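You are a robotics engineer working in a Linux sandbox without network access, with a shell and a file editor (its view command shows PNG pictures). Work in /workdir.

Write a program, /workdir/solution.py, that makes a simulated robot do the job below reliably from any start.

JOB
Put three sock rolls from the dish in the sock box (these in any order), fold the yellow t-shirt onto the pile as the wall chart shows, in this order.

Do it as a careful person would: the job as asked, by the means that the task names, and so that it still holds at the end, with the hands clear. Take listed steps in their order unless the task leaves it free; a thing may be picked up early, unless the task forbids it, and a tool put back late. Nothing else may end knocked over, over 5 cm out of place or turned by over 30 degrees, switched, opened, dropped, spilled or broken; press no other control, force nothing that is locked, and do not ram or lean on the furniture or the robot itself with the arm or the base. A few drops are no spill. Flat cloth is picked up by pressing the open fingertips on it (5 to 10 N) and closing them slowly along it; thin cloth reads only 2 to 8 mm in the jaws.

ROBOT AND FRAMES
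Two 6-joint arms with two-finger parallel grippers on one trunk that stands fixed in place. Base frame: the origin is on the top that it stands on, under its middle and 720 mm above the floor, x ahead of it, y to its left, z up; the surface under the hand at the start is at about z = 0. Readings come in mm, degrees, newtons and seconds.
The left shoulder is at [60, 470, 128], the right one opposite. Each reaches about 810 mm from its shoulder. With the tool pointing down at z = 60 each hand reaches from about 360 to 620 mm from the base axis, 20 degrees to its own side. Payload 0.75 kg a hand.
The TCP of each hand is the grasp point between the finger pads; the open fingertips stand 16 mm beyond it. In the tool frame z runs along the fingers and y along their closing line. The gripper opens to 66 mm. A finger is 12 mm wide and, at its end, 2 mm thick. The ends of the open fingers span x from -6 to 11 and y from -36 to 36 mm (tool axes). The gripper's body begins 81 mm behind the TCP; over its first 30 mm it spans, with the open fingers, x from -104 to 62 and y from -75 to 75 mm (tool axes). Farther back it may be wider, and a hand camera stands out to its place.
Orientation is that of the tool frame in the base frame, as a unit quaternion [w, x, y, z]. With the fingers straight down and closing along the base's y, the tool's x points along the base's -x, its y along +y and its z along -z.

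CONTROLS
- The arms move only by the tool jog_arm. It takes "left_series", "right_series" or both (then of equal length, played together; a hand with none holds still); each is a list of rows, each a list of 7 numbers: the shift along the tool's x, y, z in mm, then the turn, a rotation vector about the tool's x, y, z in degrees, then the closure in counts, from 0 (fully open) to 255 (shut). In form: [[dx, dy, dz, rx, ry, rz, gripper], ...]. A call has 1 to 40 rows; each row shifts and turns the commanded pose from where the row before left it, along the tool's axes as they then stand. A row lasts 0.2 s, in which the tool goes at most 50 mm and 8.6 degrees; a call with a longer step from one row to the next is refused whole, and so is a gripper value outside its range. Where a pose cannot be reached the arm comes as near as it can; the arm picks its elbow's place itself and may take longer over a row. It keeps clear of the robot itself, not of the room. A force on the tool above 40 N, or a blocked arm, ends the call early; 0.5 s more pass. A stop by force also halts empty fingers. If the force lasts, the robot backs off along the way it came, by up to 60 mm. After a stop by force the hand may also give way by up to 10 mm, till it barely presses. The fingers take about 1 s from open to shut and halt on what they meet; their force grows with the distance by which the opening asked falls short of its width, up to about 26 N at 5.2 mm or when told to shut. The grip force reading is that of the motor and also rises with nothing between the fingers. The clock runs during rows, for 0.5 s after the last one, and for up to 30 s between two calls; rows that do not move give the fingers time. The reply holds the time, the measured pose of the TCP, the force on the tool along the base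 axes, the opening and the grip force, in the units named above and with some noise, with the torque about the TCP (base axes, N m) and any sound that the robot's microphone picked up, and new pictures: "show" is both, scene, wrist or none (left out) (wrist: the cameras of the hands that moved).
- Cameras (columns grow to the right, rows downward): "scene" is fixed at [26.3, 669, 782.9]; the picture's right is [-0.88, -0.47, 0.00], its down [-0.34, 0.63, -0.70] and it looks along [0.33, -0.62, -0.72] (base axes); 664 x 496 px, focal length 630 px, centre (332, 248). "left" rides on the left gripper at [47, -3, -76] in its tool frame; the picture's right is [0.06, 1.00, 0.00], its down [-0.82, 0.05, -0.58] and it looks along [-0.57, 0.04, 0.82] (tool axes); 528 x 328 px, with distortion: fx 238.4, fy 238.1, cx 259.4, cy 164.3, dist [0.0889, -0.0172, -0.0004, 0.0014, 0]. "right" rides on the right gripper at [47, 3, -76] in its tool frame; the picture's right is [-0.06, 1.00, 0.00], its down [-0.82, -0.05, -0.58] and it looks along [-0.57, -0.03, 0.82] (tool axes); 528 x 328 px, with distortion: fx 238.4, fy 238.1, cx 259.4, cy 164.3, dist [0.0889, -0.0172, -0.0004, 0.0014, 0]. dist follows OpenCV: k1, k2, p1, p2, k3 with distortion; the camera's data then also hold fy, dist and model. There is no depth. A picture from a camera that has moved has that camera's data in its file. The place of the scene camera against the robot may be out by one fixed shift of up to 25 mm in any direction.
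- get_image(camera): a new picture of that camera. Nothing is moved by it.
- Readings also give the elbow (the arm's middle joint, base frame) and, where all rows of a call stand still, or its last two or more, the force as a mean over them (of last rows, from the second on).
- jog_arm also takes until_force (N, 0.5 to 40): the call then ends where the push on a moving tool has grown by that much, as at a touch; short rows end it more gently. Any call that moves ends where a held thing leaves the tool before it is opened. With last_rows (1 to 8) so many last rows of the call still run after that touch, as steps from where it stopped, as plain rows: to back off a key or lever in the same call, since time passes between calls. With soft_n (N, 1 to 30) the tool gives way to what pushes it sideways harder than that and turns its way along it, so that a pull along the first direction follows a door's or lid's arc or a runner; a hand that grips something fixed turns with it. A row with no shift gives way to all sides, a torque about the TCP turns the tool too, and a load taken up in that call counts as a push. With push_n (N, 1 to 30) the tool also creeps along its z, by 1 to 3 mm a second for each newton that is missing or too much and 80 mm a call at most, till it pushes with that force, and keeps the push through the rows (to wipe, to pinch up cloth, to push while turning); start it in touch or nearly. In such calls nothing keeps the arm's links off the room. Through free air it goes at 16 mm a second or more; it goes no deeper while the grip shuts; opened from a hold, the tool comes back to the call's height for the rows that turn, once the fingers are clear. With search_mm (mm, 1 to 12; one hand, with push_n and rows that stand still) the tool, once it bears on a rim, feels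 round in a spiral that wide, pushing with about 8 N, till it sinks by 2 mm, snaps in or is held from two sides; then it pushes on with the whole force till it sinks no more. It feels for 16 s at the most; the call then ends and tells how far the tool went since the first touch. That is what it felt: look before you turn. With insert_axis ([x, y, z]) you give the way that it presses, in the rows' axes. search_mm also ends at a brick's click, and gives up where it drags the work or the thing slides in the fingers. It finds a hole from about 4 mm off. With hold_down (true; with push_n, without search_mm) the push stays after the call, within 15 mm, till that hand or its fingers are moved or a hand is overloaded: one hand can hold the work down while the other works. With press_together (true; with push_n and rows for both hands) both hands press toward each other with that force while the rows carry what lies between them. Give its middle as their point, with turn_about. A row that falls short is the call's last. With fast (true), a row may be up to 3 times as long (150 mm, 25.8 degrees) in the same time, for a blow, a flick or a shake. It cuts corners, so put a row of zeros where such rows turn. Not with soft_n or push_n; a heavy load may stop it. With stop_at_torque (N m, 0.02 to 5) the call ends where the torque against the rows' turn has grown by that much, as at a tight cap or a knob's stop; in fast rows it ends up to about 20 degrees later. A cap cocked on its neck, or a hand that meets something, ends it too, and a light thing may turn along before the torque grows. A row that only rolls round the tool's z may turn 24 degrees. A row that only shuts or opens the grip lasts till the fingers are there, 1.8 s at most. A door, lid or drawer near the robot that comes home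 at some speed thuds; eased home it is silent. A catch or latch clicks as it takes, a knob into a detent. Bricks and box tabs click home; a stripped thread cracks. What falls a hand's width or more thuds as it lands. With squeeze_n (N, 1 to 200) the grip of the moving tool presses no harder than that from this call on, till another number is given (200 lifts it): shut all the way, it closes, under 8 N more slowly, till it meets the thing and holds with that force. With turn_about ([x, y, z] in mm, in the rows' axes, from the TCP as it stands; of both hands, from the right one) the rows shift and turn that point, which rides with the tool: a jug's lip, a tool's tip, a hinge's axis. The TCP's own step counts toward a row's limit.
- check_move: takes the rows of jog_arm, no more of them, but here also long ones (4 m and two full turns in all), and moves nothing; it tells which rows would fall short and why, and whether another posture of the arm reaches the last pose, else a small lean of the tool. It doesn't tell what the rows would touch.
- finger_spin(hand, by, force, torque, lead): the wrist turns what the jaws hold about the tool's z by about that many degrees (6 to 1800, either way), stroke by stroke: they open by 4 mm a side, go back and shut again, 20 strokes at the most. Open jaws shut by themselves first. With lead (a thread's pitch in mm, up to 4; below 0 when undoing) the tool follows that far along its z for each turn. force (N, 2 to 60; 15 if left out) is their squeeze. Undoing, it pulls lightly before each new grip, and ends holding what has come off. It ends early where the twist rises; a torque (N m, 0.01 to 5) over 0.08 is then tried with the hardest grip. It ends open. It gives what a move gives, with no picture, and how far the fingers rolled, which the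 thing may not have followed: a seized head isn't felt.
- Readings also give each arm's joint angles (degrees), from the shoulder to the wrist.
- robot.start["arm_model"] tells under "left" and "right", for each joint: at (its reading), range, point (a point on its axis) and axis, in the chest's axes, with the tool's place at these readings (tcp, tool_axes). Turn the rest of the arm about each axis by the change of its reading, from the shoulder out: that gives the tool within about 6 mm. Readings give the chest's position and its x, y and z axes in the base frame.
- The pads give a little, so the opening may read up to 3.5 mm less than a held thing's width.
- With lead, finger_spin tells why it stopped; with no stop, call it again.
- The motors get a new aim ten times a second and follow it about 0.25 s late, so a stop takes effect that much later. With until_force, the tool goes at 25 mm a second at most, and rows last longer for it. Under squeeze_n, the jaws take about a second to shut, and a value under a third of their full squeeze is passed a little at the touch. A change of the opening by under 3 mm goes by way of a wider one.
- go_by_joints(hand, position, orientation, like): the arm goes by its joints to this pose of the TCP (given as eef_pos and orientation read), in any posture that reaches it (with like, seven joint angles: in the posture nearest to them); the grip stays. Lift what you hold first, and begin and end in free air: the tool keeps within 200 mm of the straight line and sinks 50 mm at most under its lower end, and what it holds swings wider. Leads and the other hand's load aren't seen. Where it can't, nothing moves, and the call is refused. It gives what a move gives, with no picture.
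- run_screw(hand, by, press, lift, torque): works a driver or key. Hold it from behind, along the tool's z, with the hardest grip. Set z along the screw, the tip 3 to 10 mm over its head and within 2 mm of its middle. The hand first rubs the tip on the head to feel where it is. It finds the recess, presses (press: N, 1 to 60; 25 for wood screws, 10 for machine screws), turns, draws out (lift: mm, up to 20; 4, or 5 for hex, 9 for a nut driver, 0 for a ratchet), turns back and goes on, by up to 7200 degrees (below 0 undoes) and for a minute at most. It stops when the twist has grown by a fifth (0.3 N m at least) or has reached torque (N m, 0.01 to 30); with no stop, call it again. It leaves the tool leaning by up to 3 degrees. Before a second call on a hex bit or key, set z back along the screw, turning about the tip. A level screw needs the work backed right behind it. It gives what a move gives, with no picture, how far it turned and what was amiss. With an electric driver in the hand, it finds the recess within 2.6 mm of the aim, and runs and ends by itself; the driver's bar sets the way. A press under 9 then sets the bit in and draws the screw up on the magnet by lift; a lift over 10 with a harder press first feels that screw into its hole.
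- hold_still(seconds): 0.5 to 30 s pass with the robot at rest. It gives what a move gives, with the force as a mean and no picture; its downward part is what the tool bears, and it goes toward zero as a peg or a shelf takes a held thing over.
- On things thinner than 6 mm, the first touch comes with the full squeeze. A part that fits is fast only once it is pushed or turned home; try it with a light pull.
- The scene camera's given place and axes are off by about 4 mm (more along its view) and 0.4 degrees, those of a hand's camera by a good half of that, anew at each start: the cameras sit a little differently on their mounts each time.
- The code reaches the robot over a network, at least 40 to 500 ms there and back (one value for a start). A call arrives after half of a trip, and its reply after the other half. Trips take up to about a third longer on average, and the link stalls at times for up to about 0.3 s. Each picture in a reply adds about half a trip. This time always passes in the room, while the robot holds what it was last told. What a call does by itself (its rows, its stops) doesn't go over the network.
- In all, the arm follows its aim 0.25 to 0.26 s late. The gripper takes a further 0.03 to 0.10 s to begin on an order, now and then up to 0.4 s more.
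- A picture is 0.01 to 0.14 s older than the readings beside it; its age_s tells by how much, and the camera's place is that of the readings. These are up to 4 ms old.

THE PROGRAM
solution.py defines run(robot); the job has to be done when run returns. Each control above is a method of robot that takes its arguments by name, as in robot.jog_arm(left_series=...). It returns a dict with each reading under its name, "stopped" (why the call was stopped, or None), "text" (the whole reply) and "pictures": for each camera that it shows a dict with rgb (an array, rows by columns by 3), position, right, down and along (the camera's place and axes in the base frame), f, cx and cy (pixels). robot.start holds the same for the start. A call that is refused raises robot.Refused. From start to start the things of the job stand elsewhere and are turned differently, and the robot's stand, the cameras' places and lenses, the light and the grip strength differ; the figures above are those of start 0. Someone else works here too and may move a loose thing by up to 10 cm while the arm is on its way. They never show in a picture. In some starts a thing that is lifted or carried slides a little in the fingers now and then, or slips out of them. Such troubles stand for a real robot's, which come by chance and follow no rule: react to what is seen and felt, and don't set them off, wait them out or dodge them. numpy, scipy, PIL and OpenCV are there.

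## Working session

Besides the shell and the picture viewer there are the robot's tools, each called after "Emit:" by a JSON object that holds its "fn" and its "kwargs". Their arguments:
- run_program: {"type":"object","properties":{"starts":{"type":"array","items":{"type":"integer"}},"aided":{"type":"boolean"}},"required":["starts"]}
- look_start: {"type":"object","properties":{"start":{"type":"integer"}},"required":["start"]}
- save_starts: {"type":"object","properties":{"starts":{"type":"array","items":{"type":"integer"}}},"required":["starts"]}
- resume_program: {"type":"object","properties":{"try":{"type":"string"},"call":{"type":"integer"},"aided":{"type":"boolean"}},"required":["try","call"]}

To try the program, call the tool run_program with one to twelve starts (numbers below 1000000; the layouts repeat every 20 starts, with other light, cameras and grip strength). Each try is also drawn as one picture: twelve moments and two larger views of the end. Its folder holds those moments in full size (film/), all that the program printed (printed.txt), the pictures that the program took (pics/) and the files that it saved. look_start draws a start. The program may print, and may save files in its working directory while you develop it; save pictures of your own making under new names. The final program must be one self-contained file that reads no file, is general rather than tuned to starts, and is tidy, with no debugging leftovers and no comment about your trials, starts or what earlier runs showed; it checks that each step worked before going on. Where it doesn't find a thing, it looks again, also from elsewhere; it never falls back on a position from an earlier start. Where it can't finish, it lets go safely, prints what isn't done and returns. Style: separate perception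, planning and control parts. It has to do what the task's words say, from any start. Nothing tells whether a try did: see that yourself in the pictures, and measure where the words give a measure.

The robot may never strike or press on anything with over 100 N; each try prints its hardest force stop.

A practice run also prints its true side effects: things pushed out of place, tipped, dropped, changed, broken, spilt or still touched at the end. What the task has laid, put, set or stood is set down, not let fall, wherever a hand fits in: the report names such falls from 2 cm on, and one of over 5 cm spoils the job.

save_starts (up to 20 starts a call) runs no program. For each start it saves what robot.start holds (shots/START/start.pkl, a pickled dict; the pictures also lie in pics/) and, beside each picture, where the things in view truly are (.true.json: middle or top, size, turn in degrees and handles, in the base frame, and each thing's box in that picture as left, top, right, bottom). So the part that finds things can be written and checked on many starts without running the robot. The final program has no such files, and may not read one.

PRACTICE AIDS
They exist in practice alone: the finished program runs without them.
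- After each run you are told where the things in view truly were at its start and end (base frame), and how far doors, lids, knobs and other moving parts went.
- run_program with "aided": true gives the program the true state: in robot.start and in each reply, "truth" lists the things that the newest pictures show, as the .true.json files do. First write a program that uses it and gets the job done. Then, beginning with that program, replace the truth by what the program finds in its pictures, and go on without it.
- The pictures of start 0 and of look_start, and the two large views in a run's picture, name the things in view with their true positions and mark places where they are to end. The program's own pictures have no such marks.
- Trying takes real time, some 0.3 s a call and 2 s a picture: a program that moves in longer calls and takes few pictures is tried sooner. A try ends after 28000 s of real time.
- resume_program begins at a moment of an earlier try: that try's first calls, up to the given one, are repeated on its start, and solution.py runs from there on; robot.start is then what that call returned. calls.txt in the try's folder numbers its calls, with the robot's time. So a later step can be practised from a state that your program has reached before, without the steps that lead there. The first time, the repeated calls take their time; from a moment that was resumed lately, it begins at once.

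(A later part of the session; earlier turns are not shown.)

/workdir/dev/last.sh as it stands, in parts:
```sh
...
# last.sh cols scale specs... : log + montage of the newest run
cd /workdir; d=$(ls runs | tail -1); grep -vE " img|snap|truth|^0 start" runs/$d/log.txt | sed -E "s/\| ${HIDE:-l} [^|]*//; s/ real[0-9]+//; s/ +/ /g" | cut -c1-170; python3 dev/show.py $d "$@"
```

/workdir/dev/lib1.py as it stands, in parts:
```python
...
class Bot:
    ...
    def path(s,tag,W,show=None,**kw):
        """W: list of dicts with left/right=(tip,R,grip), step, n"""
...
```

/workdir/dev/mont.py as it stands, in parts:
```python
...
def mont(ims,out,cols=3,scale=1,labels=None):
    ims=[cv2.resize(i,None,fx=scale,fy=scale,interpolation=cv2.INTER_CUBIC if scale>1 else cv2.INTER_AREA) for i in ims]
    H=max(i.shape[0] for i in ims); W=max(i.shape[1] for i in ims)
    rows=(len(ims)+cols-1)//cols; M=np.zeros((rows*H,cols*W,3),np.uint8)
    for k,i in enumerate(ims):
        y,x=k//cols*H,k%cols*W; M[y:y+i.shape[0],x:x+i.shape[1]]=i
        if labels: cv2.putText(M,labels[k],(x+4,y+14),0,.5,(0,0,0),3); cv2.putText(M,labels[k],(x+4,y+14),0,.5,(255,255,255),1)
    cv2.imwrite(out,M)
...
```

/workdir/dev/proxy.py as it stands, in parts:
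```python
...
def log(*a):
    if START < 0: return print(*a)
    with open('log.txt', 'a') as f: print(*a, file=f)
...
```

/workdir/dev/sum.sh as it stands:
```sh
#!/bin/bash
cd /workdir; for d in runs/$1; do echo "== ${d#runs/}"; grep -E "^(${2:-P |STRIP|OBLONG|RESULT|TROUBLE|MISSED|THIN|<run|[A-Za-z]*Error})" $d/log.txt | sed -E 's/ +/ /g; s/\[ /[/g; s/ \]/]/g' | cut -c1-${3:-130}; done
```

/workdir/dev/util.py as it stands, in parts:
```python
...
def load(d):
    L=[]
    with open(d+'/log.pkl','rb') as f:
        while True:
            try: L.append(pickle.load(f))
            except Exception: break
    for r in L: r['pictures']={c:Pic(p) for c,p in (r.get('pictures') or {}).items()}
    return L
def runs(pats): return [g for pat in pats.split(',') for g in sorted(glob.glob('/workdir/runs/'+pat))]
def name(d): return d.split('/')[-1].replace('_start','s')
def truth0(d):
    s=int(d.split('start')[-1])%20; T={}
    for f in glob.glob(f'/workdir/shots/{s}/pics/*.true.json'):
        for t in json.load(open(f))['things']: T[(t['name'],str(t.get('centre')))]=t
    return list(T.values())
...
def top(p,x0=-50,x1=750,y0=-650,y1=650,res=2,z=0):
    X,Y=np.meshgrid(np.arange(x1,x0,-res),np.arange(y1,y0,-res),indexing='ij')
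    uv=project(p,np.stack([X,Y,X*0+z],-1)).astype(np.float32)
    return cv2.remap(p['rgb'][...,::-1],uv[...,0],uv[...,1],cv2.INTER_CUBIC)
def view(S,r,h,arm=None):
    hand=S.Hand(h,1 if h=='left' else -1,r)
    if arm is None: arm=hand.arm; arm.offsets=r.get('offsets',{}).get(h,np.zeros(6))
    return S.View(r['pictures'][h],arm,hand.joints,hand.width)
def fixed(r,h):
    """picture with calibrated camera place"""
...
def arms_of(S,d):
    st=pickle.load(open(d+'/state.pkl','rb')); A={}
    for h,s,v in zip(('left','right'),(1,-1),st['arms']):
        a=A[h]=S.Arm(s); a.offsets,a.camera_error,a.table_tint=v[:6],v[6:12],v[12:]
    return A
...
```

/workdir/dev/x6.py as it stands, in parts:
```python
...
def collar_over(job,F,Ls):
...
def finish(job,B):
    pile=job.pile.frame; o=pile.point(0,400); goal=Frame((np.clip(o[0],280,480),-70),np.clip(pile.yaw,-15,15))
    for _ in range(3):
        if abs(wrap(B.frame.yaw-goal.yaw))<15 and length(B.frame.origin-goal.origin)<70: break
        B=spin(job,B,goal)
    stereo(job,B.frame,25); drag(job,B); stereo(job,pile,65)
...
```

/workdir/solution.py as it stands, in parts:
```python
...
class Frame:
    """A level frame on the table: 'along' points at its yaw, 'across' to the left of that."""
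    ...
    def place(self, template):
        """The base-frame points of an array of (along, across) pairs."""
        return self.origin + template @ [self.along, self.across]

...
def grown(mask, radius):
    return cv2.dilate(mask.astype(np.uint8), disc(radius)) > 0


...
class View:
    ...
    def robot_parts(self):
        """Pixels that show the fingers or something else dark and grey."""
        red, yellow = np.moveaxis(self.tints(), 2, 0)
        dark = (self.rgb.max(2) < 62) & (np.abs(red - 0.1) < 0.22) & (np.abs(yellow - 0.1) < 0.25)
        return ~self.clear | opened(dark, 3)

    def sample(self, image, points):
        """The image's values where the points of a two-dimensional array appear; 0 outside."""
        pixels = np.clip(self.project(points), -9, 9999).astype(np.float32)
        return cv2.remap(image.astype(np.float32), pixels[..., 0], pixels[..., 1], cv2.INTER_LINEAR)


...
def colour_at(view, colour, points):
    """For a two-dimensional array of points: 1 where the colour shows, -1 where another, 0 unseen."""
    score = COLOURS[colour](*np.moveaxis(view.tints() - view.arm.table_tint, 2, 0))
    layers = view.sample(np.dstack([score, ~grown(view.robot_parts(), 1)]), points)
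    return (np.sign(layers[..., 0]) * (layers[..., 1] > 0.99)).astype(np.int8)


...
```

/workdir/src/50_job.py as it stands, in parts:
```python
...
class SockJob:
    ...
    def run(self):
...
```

```bash
cd /workdir; cat > dev/tops.sh <<'E'
#!/bin/bash
cd /workdir; for d in runs/$1; do echo -n "${d#runs/}: "; grep -a -B1 "^    truth" $d/log.txt | grep -av '^--' | paste - - | sed -E 's/^([0-9]+) snap (.).*top ([0-9]+).*/\2\1:\3/' | tr '\n' ' '; echo; done
E
chmod +x dev/tops.sh; dev/tops.sh '018*'; dev/sum.sh '018*' 'STRIP|RESULT|TROUBLE|MISSED|THIN|<run|[A-Za-z]*Error|GRIP'
```

```text
018_start84: l40:111 l61:28 l74:37 l91:38 l105:25 l159:44 h169:194 h171:54 l176:39 l185:37 d199:142 d201:92 e207:83 
018_start85: l40:111 l60:33 l73:31 l131:46 h139:126 h141:48 l146:48 l156:46 
018_start86: l40:111 l61:29 l74:34 l92:27 l106:24 l163:42 h178:200 h180:60 l185:52 l194:50 d208:146 d210:93 e216:89 
018_start87: l40:111 l61:41 l74:44 l87:32 l137:44 h152:132 h154:54 l159:46 l169:48 d191:144 d193:94 e199:83 
018_start88: l40:111 l61:35 l74:34 l127:41 h144:205 h146:57 l151:50 l161:50 d175:145 d177:98 e183:93 
018_start89: l40:111 l62:37 l75:31 l92:31 l150:41 h160:129 h162:51 l167:56 l176:56 d190:143 d192:90 e198:80 
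018_start90: l40:111 l60:42 l73:31 l122:54 h131:189 h133:59 l138:58 l147:56 l156:51 
018_start91: l40:111 l61:28 l74:33 l92:32 
018_start92: l40:111 l60:33 l74:34 l89:32 l104:29 l158:40 h166:199 h168:71 l173:44 l182:44 d204:139 d206:88 e212:84 
018_start93: l40:111 l63:63 l80:44 l101:60 l117:56 l135:24 
018_start94: l40:111 l60:34 l73:31 l126:43 h140:200 h142:63 l147:49 l157:48 d171:150 d173:104 e179:97 
018_start95: l40:111 l61:36 l75:29 l132:46 h141:131 h143:54 l148:44 l157:40 d171:142 d173:91 e179:80 
== 018_start84
STRIP [559.7 -54.8 0.] -176.3 [[15, -84, 87], [100, -98, 97], [200, -96, 93], [300, -97, 96], [380, -83, 93]]
GRIP [2.9, 2.9] 69
RESULT [5.9 -10.4 -3.1 212.4 210.2 6.7]
== 018_start85
STRIP [131.9 -22.1 0.] -0.3 [[15, -78, 82], [100, -91, 87], [200, -87, 83], [300, -80, 80], [380, -74, 84]]
GRIP [1.7, 2.0] 63
<run_path>.StepFailed: stopped in row 2 (right hand): the force on the tool passed its limit at 40 N (the readings are from after 
== 018_start86
STRIP [539.8 -61. 0.] -177.0 [[15, -68, 78], [100, -85, 82], [200, -76, 85], [300, -93, 84], [380, -105, 82]]
MISSED ['left']
GRIP [2.1, 3.4] 75
RESULT [5.9 -6.2 -3.9 212.1 195.2 12.8]
== 018_start87
STRIP [134.4 0.1 0.] -3.6 [[15, -86, 73], [100, -84, 85], [200, -84, 85], [300, -85, 101], [380, -89, 112]]
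MISSED ['left']
GRIP [2.1, 1.7] 83
THIN ['right']
RESULT [1. -11.6 2.7 198.4 197.3 11.5]
== 018_start88
STRIP [125.9 -22.1 0.] 1.6 [[15, -81, 84], [100, -91, 90], [200, -92, 91], [300, -86, 84], [380, -84, 76]]
MISSED ['left', 'right']
GRIP [1.9, 3.1] 64
RESULT [0.2 -13.3 0.3 216.3 189.4 13.2]
== 018_start89
STRIP [584.1 -66.5 0.] -177.9 [[15, -93, 89], [100, -92, 96], [200, -94, 92], [300, -92, 93], [380, -89, 90]]
GRIP [1.9, 3.8] 70
RESULT [0.3 -11.5 3. 206.1 206. 4.8]
== 018_start90
STRIP [153.5 -15.5 0.] 0.0 [[15, -78, 80], [100, -93, 87], [200, -75, 75], [300, -87, 91], [380, -95, 83]]
GRIP [2.1, 3.4] 73
THIN ['right']
THIN ['right']
THIN ['right']
<run_path>.StepFailed: not all layers
== 018_start91
MISSED ['left']
<run_path>.StepFailed: the shirt has moved
== 018_start92
STRIP [551.7 -33.1 0.] -177.7 [[15, -94, 84], [100, -93, 93], [200, -85, 91], [300, -91, 89], [380, -88, 82]]
GRIP [3.1, 4.2] 69
THIN ['right']
RESULT [3.1 -3.8 0.5 215.2 202.9 14.7]
== 018_start93
TROUBLE the hold has slipped
TROUBLE the hold has slipped
TROUBLE out of reach
<run_path>.StepFailed: the shirt would not spread
== 018_start94
STRIP [141.5 -14.5 0.] -1.0 [[15, -83, 75], [100, -78, 80], [200, -80, 82], [300, -82, 78], [380, -87, 83]]
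MISSED ['left']
GRIP [2.8, 2.4] 65
RESULT [9.3 -9.6 2.2 204. 191.8 15.]
== 018_start95
STRIP [140.7 -19.9 0.] 1.1 [[15, -105, 82], [100, -92, 92], [200, -84, 74], [300, -88, 86], [380, -96, 88]]
GRIP [4.3, 3.2] 75
RESULT [8.7 -9.2 -5.6 206.6 198.6 19.1]
```

```bash
cd /workdir && python3 dev/show.py '018_start8[46789],018_start9[245]' 7 0.52 'crop:snap look:-3:' 'crop:snap half' 'zoomp:snap end' 'pile:result'
```

```text
56
```

View /workdir/tmp/m.png

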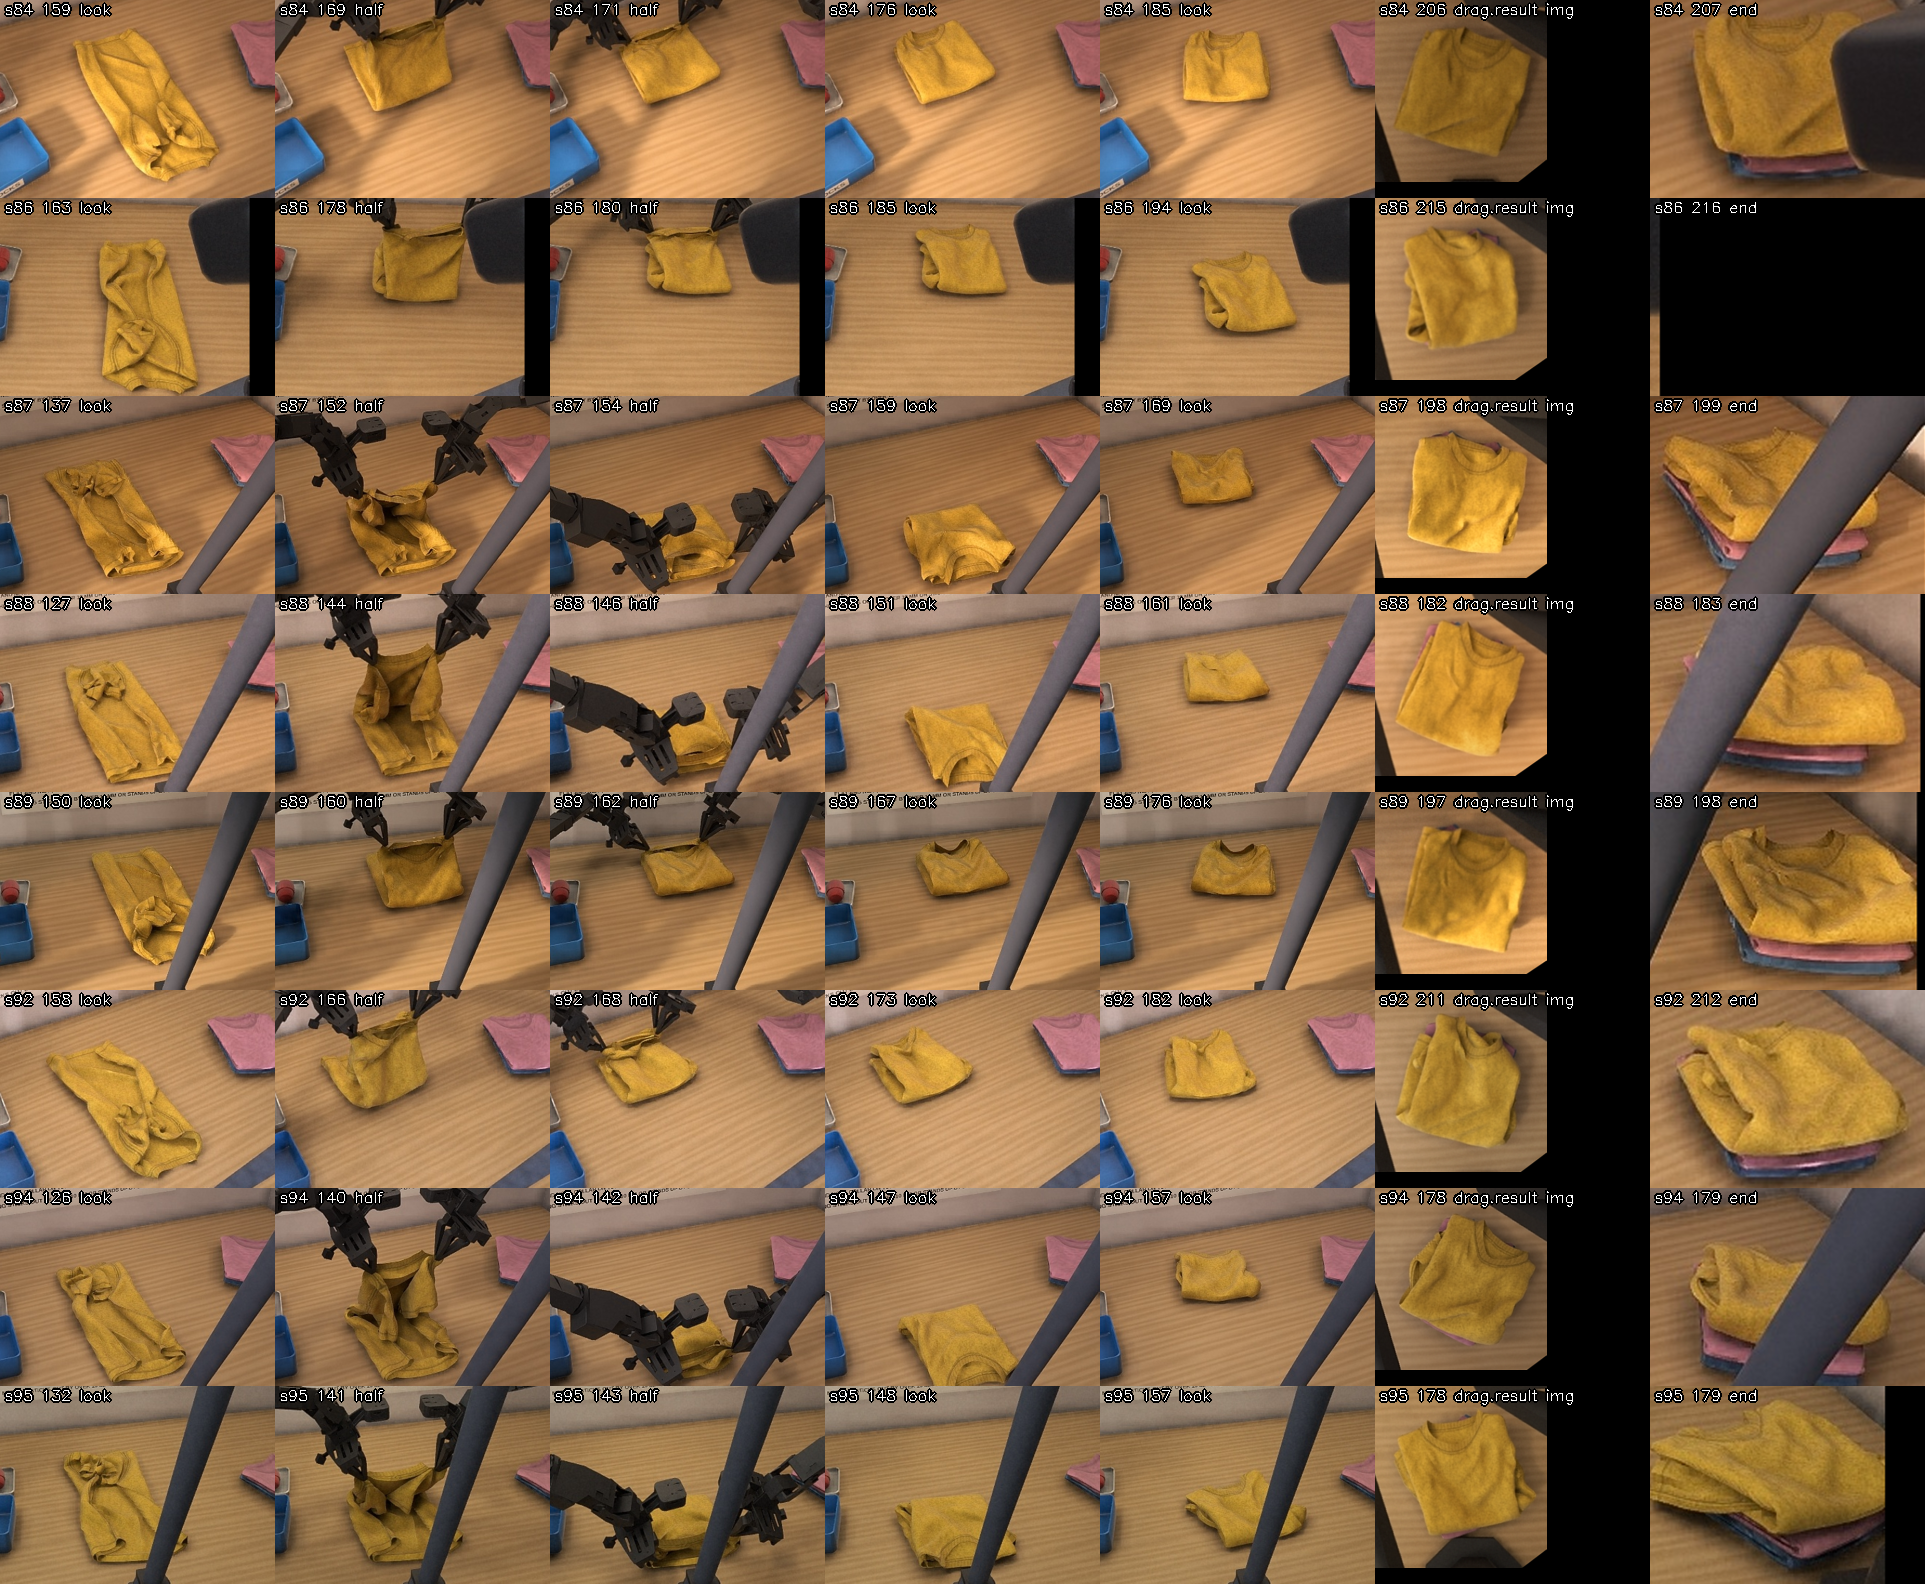

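```bash
cd /workdir && cat > dev/relief.py <<'E'
import sys; sys.path.insert(0,'/workdir/dev')
from util import *; from mont import mont
import solution as S
def relief(views,F,z0,ha=150,hc=140):
    spots=np.stack(np.meshgrid(np.arange(ha,-ha,-1.5),np.arange(hc,-hc,-1.5),indexing='ij'),-1); pts=F.place(spots); zs=np.arange(z0-50*(z0>0)-4,z0+70,2.)
    ims=[]
    for v in views:
        g=np.log(v.rgb.astype(np.float32)+6); t=g[...,:2].mean(2); ims.append(np.dstack([cv2.GaussianBlur(t,(0,0),.7)-cv2.GaussianBlur(t,(0,0),3),~S.grown(v.robot_parts(),4)]))
    C=[]
    for z in zs:
        s=[v.sample(im,pts+z*S.UP) for v,im in zip(views,ims)]; num=den=1e-7
        for i,j in S.combinations(range(len(s)),2):
            w=(s[i][...,1]*s[j][...,1]>.99); a,b=[np.tanh(x[...,0]/.03) for x in(s[i],s[j])]; num=num+w*(a-b)**2; den=den+w*(a*a+b*b)
        C.append(cv2.GaussianBlur(num.astype(np.float32),(0,0),3.5)/cv2.GaussianBlur(den.astype(np.float32),(0,0),3.5))
    C=np.array(C); from scipy.ndimage import gaussian_filter,median_filter
    C=C+gaussian_filter(C,(2,8,8)); Z=median_filter(zs[C.argmin(0)],7)
    v=views[-1]; Zs=cv2.GaussianBlur(Z,(0,0),1.5); ye=S.colour_at(v,'yellow',pts+(z0+20)*S.UP)>0
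    return Z-z0,v.sample(v.rgb[...,::-1],pts+(z0+20)*S.UP).astype(np.uint8),ye
def paint(Z,ye):
    im=cv2.applyColorMap(np.clip(Z/55*255,0,255).astype(np.uint8),cv2.COLORMAP_JET); im[~ye]//=3; return im
if __name__=='__main__':
  ims=[];lab=[]
  for d in runs(sys.argv[1]):
    L=load(d); A=arms_of(S,d); R=[r for r in L if re.search('stereo img',r['tag'])]
    for k in range(0,len(R)-2,3):
        T=[t for r in R[k:k+3] for t in r.get('truth') or [] if 'yellow' in t['name']][-1]; z0=42*(T['centre'][1]<-350)
        pk=[t for t in truth0(d) if 'pink' in t['name']][0]
        Z,rgb,ye=relief([view(S,r,'right',A['right']) for r in R[k:k+3]],S.Frame(pk['centre'] if z0 else T['centre'],pk['yaw']+90),z0)
        core=~S.grown(~ye,5); 
        if z0: cv2.rectangle(rgb,(int(93-63),int(100-76)),(int(93+63),int(100+76)),(255,0,255),1)
        ims+=[rgb,paint(Z,ye)]; lab+=[name(d)[3:],f"T{T['top_z']-z0:.0f} max{Z[core].max():.0f} med{np.median(Z[core]):.0f}"]
  mont(ims,'/workdir/tmp/m.png',int(sys.argv[2]),float(sys.argv[3]),lab)
E
python3 dev/relief.py '018*' 8 1.2
```

```text
(no output)
```

View /workdir/tmp/m.png

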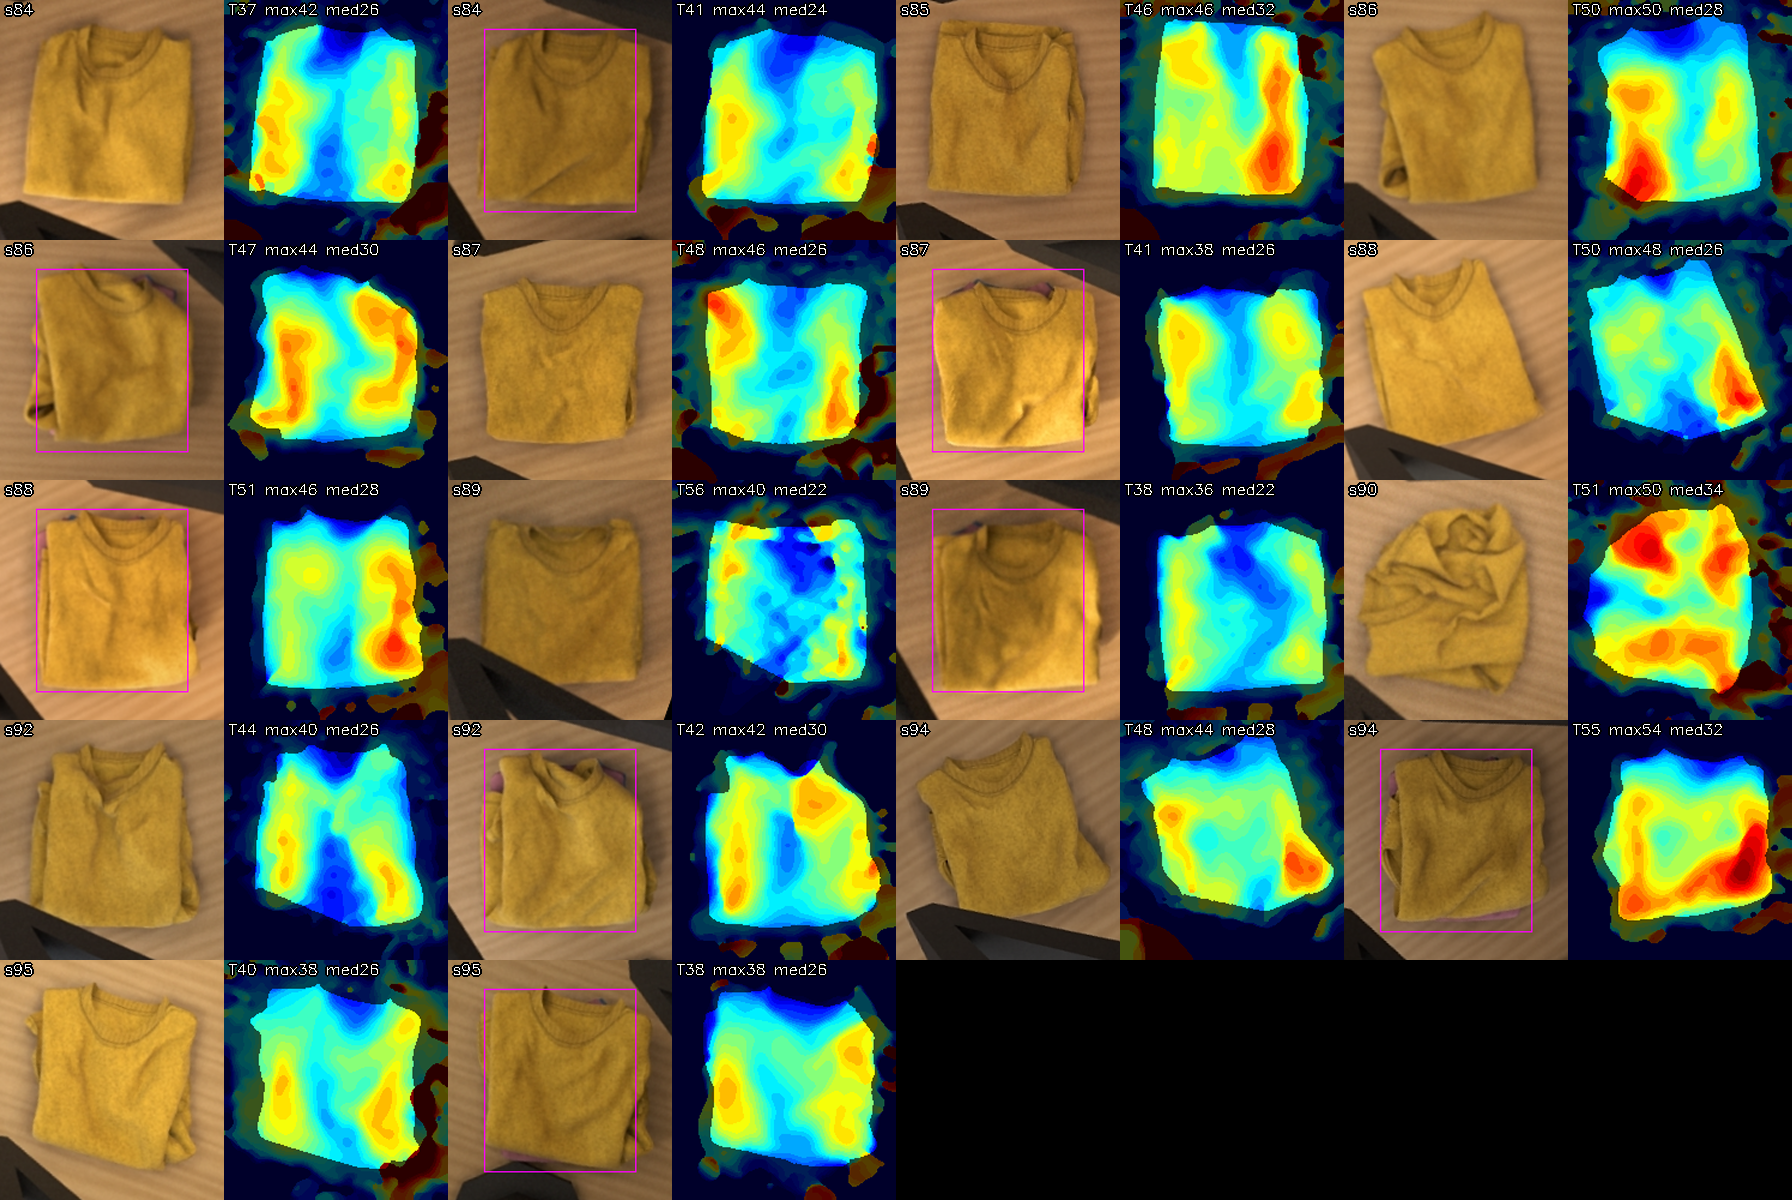

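```bash
cd /workdir && for s in 84 85 86 87 88 89 90 91 92 94 95; do echo -n "$s: "; python3 - $s <<'E'
import sys,re
t=open(f'/workdir/runs/018_start{sys.argv[1]}/log.txt',errors='ignore').read(); t=t[t.rindex('FACEDOWN'):]; t=t[:t.index('STRIP')] if 'STRIP' in t else t
o=[]
for l in t.splitlines():
    if l.startswith('pinch'): v=re.findall(r'-?\d+\.?\d*',l); o.append(f'| m({float(v[0]):.0f},{float(v[1]):.0f})')
    if l.startswith('EDGE '): v=l.split(); o.append(f'{v[3].split(".")[0]}@{v[4]}')
    if l.startswith('EDGE2'): o.append('>'+l.split()[1].split('.')[0])
    if l.startswith('MISSED'): o.append('MISS')
print(*o)
E
done; grep -a -B6 "passed its limit" runs/018_start85/log.txt | head -8 | sed -E 's/\| l [^|]*//' | cut -c1-190; python3 - <<'E'
import sys; sys.path.insert(0,'/workdir/dev')
from util import *; from mont import mont
ims=[];lab=[]
for d in runs('018*'):
    L=load(d); n=[r['n'] for r in L if 'fold_in' in r['tag']]
    if not n: continue
    R=[r for r in L if r['tag']=='snap look']
    for r in [r for r in R if r['n']<n[0]][-1:]+([r for r in R if r['n']>n[0]][:1] or R[-1:]):
        ims.append(top(fixed(r,'scene'),90,620,-300,230,1.7)); lab.append(name(d)[3:])
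mont(ims,'/workdir/tmp/m.png',6,1,lab)
E
```

```text
84: | m(1,-0) 92@26 91@18 89@14 >89 | m(-12,40) 82@64 >91 | m(-4,2) 88@42 >92 | m(10,-50) 75@56 94@77 82@57 >None
85: | m(-1,-7) 100@24 91@0 88@-7 >85 | m(29,20) 91@65 91@51 85@37 >89 | m(-9,8) 82@23 83@35 82@44 >83 | m(34,4) 86@45 >88
86: | m(-1,-2) 93@-9 93@-19 93@-29 >91 | m(-43,-0) 84@49 >92 | m(3,4) 111@25 96@1 88@-16 >84 | m(-52,-2) 95@50 82@26 >80
87: | m(0,-2) 90@20 >90 | m(27,8) 93@59 87@40 84@35 >84 | m(2,5) 87@33 >90 | m(41,-2) 88@51 84@42 >86
88: | m(-10,-6) 87@29 >85 | m(22,14) 96@63 84@40 >92 | m(3,3) 85@36 86@43 >84 | m(24,4) 87@47 83@41 >85
89: | m(0,-2) 101@3 92@-21 89@-29 >89 | m(-10,34) 90@71 83@59 >93 | m(-4,2) 105@30 95@5 93@-10 >93 | m(14,-56) 69@49 89@72 79@63 >None
90: | m(-18,-10) 89@26 >89 | m(50,-0) 93@48 79@31 82@38 >85 | m(-1,4) 88@15 >92 | m(47,-4) 81@53 83@57 >87
91: | m(1,-6) 112@15 98@-10 87@-29 >86 | m(-26,36) 86@67 >90 | m(-1,6) 100@-6 None@-31 >89 | m(-44,-12) MISS | m(65,-58)
92: | m(0,-2) 91@20 89@14 >91 | m(-24,14) 87@58 85@53 >88 | m(-4,1) 92@17 90@9 >90 | m(-9,-30) 90@71 83@58 >102
94: | m(3,-2) 99@11 95@-11 None@-25 >85 | m(43,8) 92@57 84@42 >87 | m(-2,6) 91@36 88@30 >None | m(42,4) 87@45 82@38 >85
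95: | m(0,-6) 96@14 92@-2 89@-10 >88 | m(44,16) 91@62 79@49 83@57 >93 | m(-7,6) 91@28 90@21 >94 | m(53,6) 87@47 84@42 >90
160 finish.stereo img  
161 finish.stereo r3 t274.8 real1055  | r [381 -13 298] e[-2  1 -4] F[8 9 6] w66.0
162 finish.stereo img  
163 scoop.approach r17 t279.2 real1059  | r [ 363 -166   53] e[-1 -1 -1] F[1 0 4] w40.5
164 hold_sides.scoop r4 t280.7 real1063  | r [ 365 -160   26] e[ 1 -1  0] F[0 0 3] w40.5
165 hold_sides.scoop r6 t282.6 real1076  | r [ 364 -153   13] e[ 1 -2  7] F[ -6 -12  24] w40.8
166 hold_sides.scoop r8 t283.9 real1084 stopped in row 2 (right hand): the force on the tool passed its limit  | r [ 365 -153   11] e[2 2 9] F[2 3 2] w30.3
--
```

View /workdir/tmp/m.png

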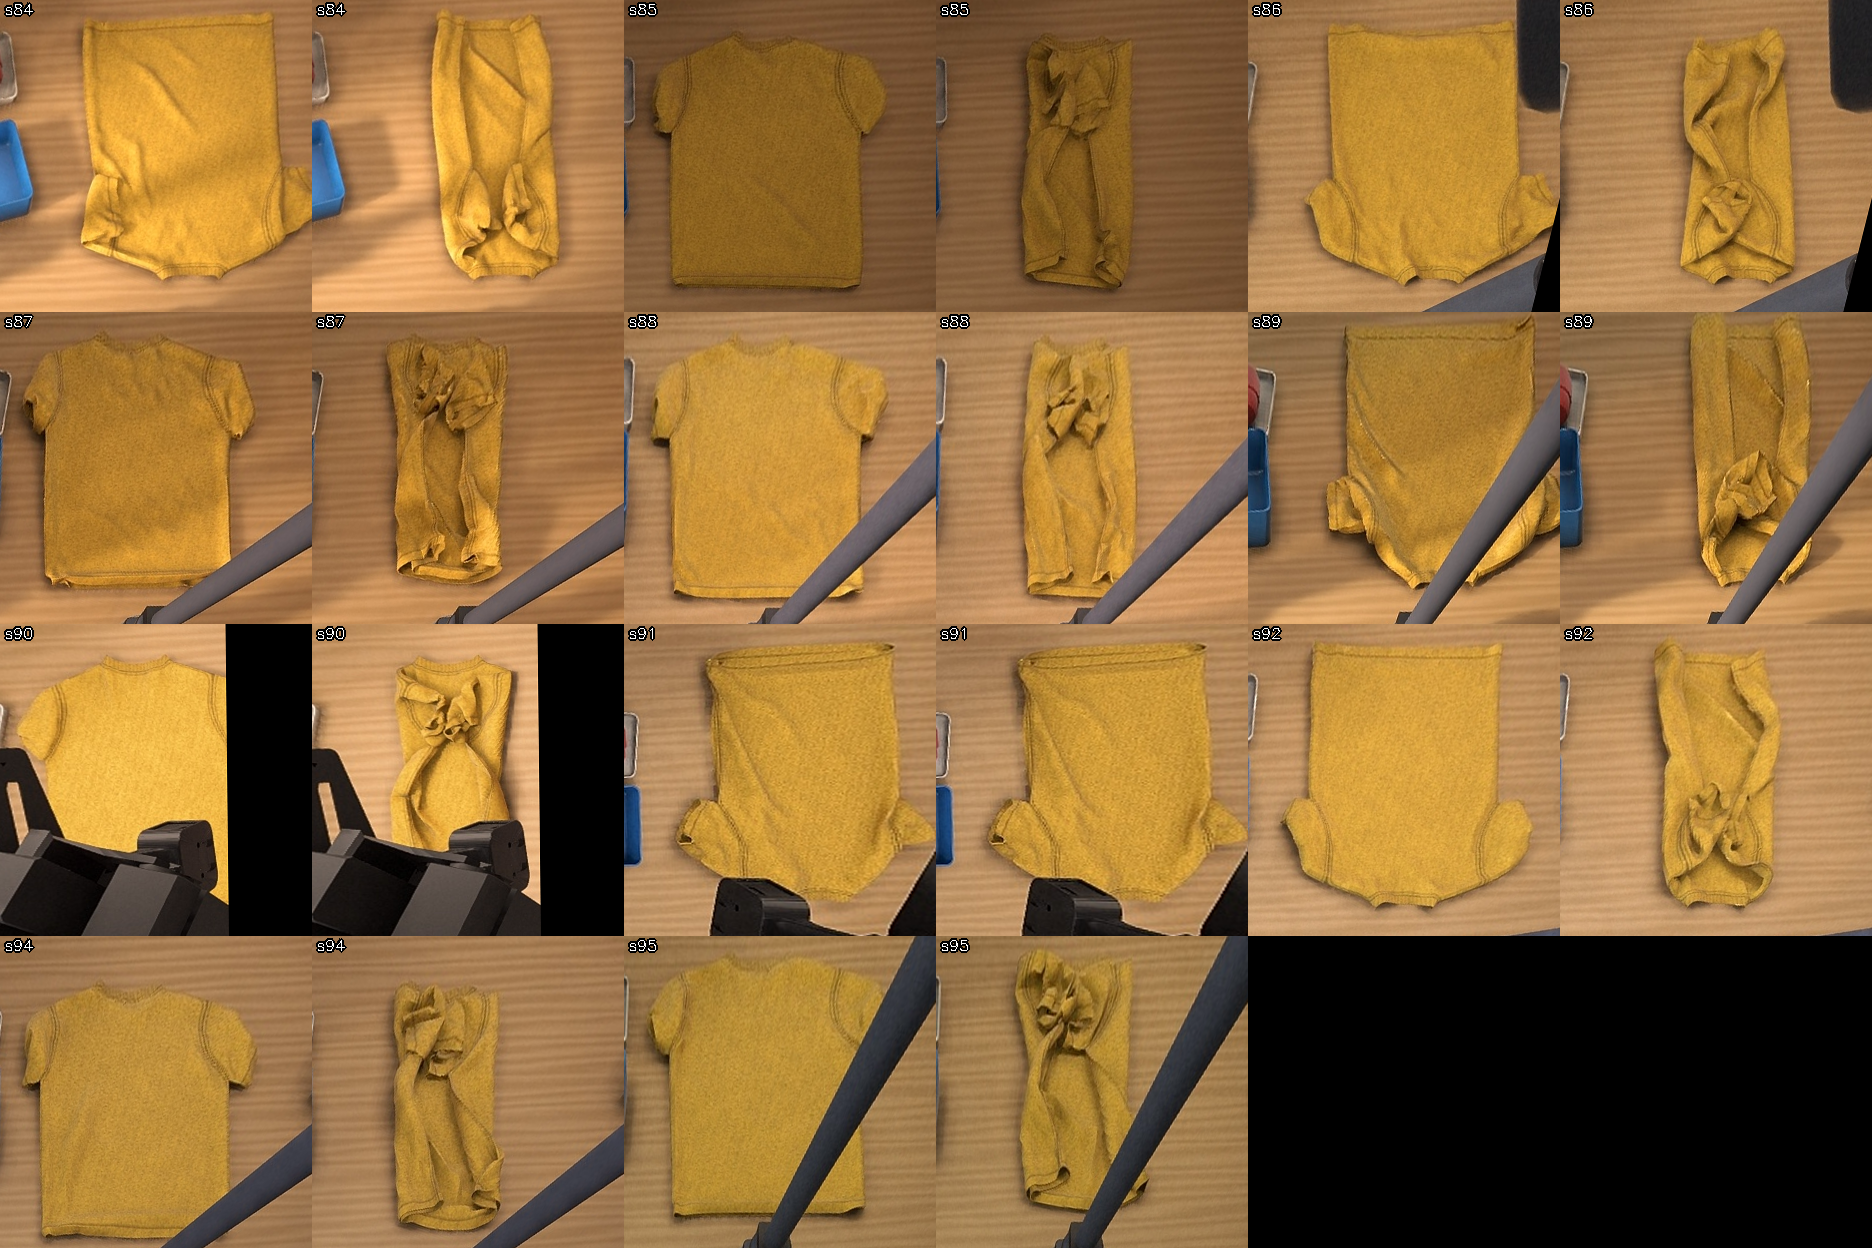

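```bash
cd /workdir && python3 - <<'E'
import sys,subprocess,cv2,numpy as np
out=[]
for a in (['018_start90','6','0.6','crop:snap (look|half):-5:','right:collar_over.take'],['018_start88','6','0.6','left:collar_over.take','right:collar_over.take','right:hold_sides','right:finish.drag'],['018_start93','6','0.6','crop:snap look']):
    subprocess.run(['python3','dev/show.py']+a); out.append(cv2.imread('tmp/m.png'))
w=max(o.shape[1] for o in out); cv2.imwrite('tmp/m.png',np.vstack([np.pad(o,((0,0),(0,w-o.shape[1]),(0,0))) for o in out]))
E
grep -a -A14 "^STRIP" runs/018_start88/log.txt | grep -av img | sed -E 's/ real[0-9]+//; s/ +/ /g' | cut -c1-170; grep -a -B2 -A1 "^TROUBLE" runs/018_start93/log.txt | sed -E 's/ real[0-9]+//; s/ +/ /g' | cut -c1-230;  grep -a -A9 "^138 snap" runs/018_start90/log.txt | sed -E 's/\| l [^|]*//; s/ real[0-9]+//; s/ +/ /g' | cut -c1-170
```

```text
6
6
6
STRIP [125.9 -22.1 0. ] 1.6 [[15, -81, 84], [100, -91, 90], [200, -92, 91], [300, -86, 84], [380, -84, 76]]
128 take.approach r29 t244.3 | l [542 46 72] e[-1 0 2] F[-10 9 -1] w65.5 | r [531 -78 69] e[ 0 -2 -1] F[-9 -6 0] w65.3
pinch left moved [5.9 0.2 0. ] [558. 45.5 0. ] [-88.4 28. 0. ]
pinch right moved [4. 0.1 0. ] [544.1 -75.1 0. ] [91.6 28. 0. ]
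131 take.pinch r8 t247.9 | l [552 42 8] e[ 2 -3 12] F[ 3 -2 7] w37.9 | r [538 -71 6] e[ 3 2 10] F[ 0 -1 9] w38.2
132 take.pinch r3 t249.4 | l [553 41 8] e[ 3 -4 15] F[ 6 -2 12] w37.9 | r [538 -71 6] e[ 3 2 10] F[-6 -4 8] w38.2
133 take.pinch r3 t250.9 | l [553 41 8] e[ 3 -4 15] F[ 7 -3 13] w37.9 | r [538 -71 6] e[ 3 2 13] F[-1 -2 10] w38.2
134 take.pinch r9 t253.6 | l [541 39 7] e[ 6 -5 15] F[11 -8 12] w0.2 | r [527 -71 6] e[ 8 3 13] F[10 6 13] w0.0
135 collar_over.take r2 t255.0 | l [534 46 13] e[-1 1 -1] F[ 0 0 -4] w0.0 | r [522 -77 13] e[ 2 -3 -1] F[ 4 2 -4] w0.0
MISSED ['left', 'right']
136 collar_over.take r8 t257.4 | l [550 48 71] e[1 3 1] F[12 -9 0] w65.8 | r [537 -79 68] e[ 2 -4 -2] F[-1 0 2] w66.0
pinch left moved [6.1 0.2 0. ] [564.1 45.7 0. ] [-88.4 30. 0. ]
54 hang_and_lay.stretch r3 t77.8 | l [287 190 489] e[ 1 -1 -1] F[ 3 -5 5] w3.8 | r [ 285 -229 487] e[-1 1 -3] F[4 4 5] w4.2
55 hang_and_lay.stretch r3 t79.2 stopped in row 3 (right hand): the held thing left the tool; the comma | l [288 205 490] e[2 0 0] F[ 4 -3 6] w3.8 | r [ 285 -244 488] e[-1 1 -2] F[5 2 6] w0.0
TROUBLE the hold has slipped
56 lay_alone.make_room_for r6 t81.2 | l [288 205 490] e[0 0 0] F[2 0 4] w3.8 | r [ 330 -297 262] e[0 3 2] F[ 6 -1 2] w0.0
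--
92 hang_and_lay.stretch r3 t160.2 | l [398 207 490] e[-2 -5 0] F[ 8 -8 7] w4.6 | r [ 400 -246 489] e[ 0 6 -1] F[8 7 7] w3.4
93 lay_by_tips.hang_and_lay r25 t161.5 stopped in row 3 (right hand): the held thing left the tool; the comma | l [362 210 483] e[-190 15 469] F[-4 2 -8] w4.6 | r [ 362 -248 485] e[-190 -13 471] F[-3 -1 -7] w0.0
TROUBLE the hold has slipped
94 lay_alone.make_room_for r6 t163.5 | l [366 210 485] e[5 1 1] F[-5 1 -6] w4.6 | r [ 338 -297 261] e[8 3 1] F[ 6 -1 2] w0.0
--
body [ 463.3 -241.8 0. ] 107.7 5.4 0.0
136 take.approach r28 t264.7 | l [ 562 -157 151] e[14 23 22] F[-6 6 1] w64.2 | r [ 332 -260 143] e[ 9 2 13] F[ 0 -1 3] w65.7
TROUBLE out of reach
Traceback (most recent call last):
138 snap look 
 truth [[194, -50, 15], [188, 34, 19], [300, 55, 20], [152, -80, 5], [119, 6, 2]] top 58.0 c [235.0, -12.0, 18.0]
OBLONG [221. -6.3] [170.5 209.3 200.3 8.9 -23.2]
139 spin.approach r40 t281.1 | r [224 -8 72] e[ 3 -2 -3] F[-2 -9 -1] w63.4
140 finish.spin r8 t283.6 | r [225 -5 9] e[4 1 8] F[ 0 0 11] w63.7
141 finish.spin r12 t287.0 | r [252 -34 6] e[2 4 5] F[ 1 3 16] w66.0
142 finish.spin r12 t290.3 | r [281 -63 6] e[1 7 5] F[ 0 7 14] w65.8
143 finish.spin r4 t292.0 | r [281 -71 78] e[ 1 -1 -2] F[-1 -1 -4] w66.0
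144 spin.look r23 t297.6 | r [ 205 -224 620] e[-2 2 -1] F[ 0 2 -7] w66.0
145 spin.look img 
```

View /workdir/tmp/m.png

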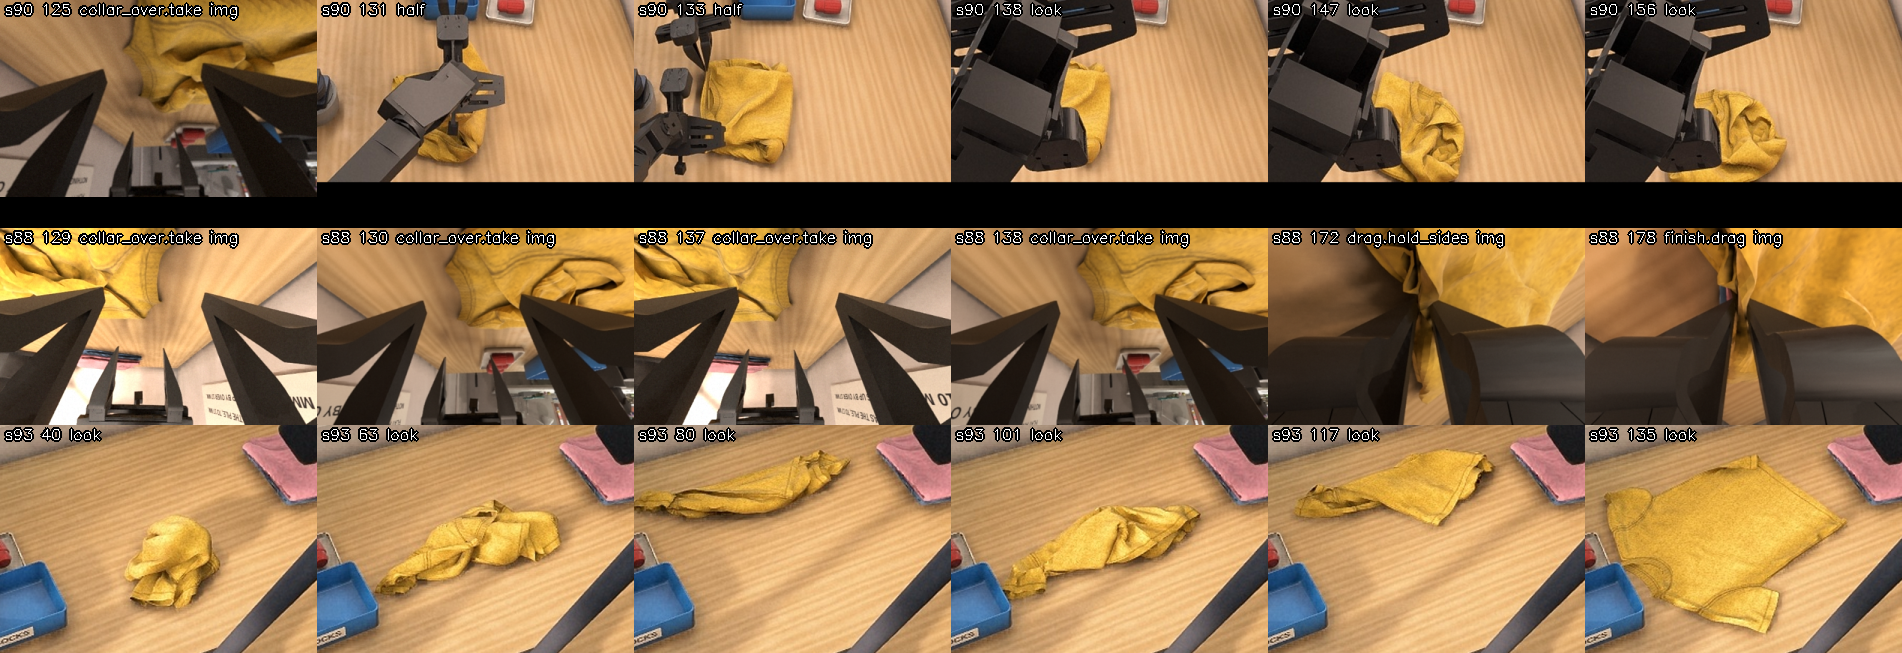

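```bash
cd /workdir && python3 - <<'E'
import sys; sys.path.insert(0,'/workdir/dev')
from util import *; from mont import mont
ims=[];lab=[]
for d in runs('018_start8[4679],018_start9[12]'):
    L=load(d); n=[r['n'] for r in L if 'fold_in' in r['tag']][0]
    R=[r for r in L if r['tag']=='snap look' and r['n']<n][1:]
    for r in (R+[R[-1]]*2)[:4]:
        w=[(q['left_width'],q['right_width']) for q in L if 'hang_and_lay' in q['tag'] and q['n']<r['n'] and q['left_width']<9][-1]
        T=[t for t in r['truth'] if 'yellow' in t['name']][0]; c=np.array(T['own_corners'])
        ims.append(top(fixed(r,'scene'),90,640,-330,230,1.9)); lab.append(f"{name(d)[3:]} {r['n']} w{w[0]},{w[1]} h{np.linalg.norm(c[0]-c[1]):.0f} z{c[0,2]:.0f},{c[1,2]:.0f}")
o=[4*j+i for i in range(4) for j in range(6)]
mont([ims[i] for i in o],'/workdir/tmp/m.png',6,1,[lab[i] for i in o])
E
```

```text
(no output)
```

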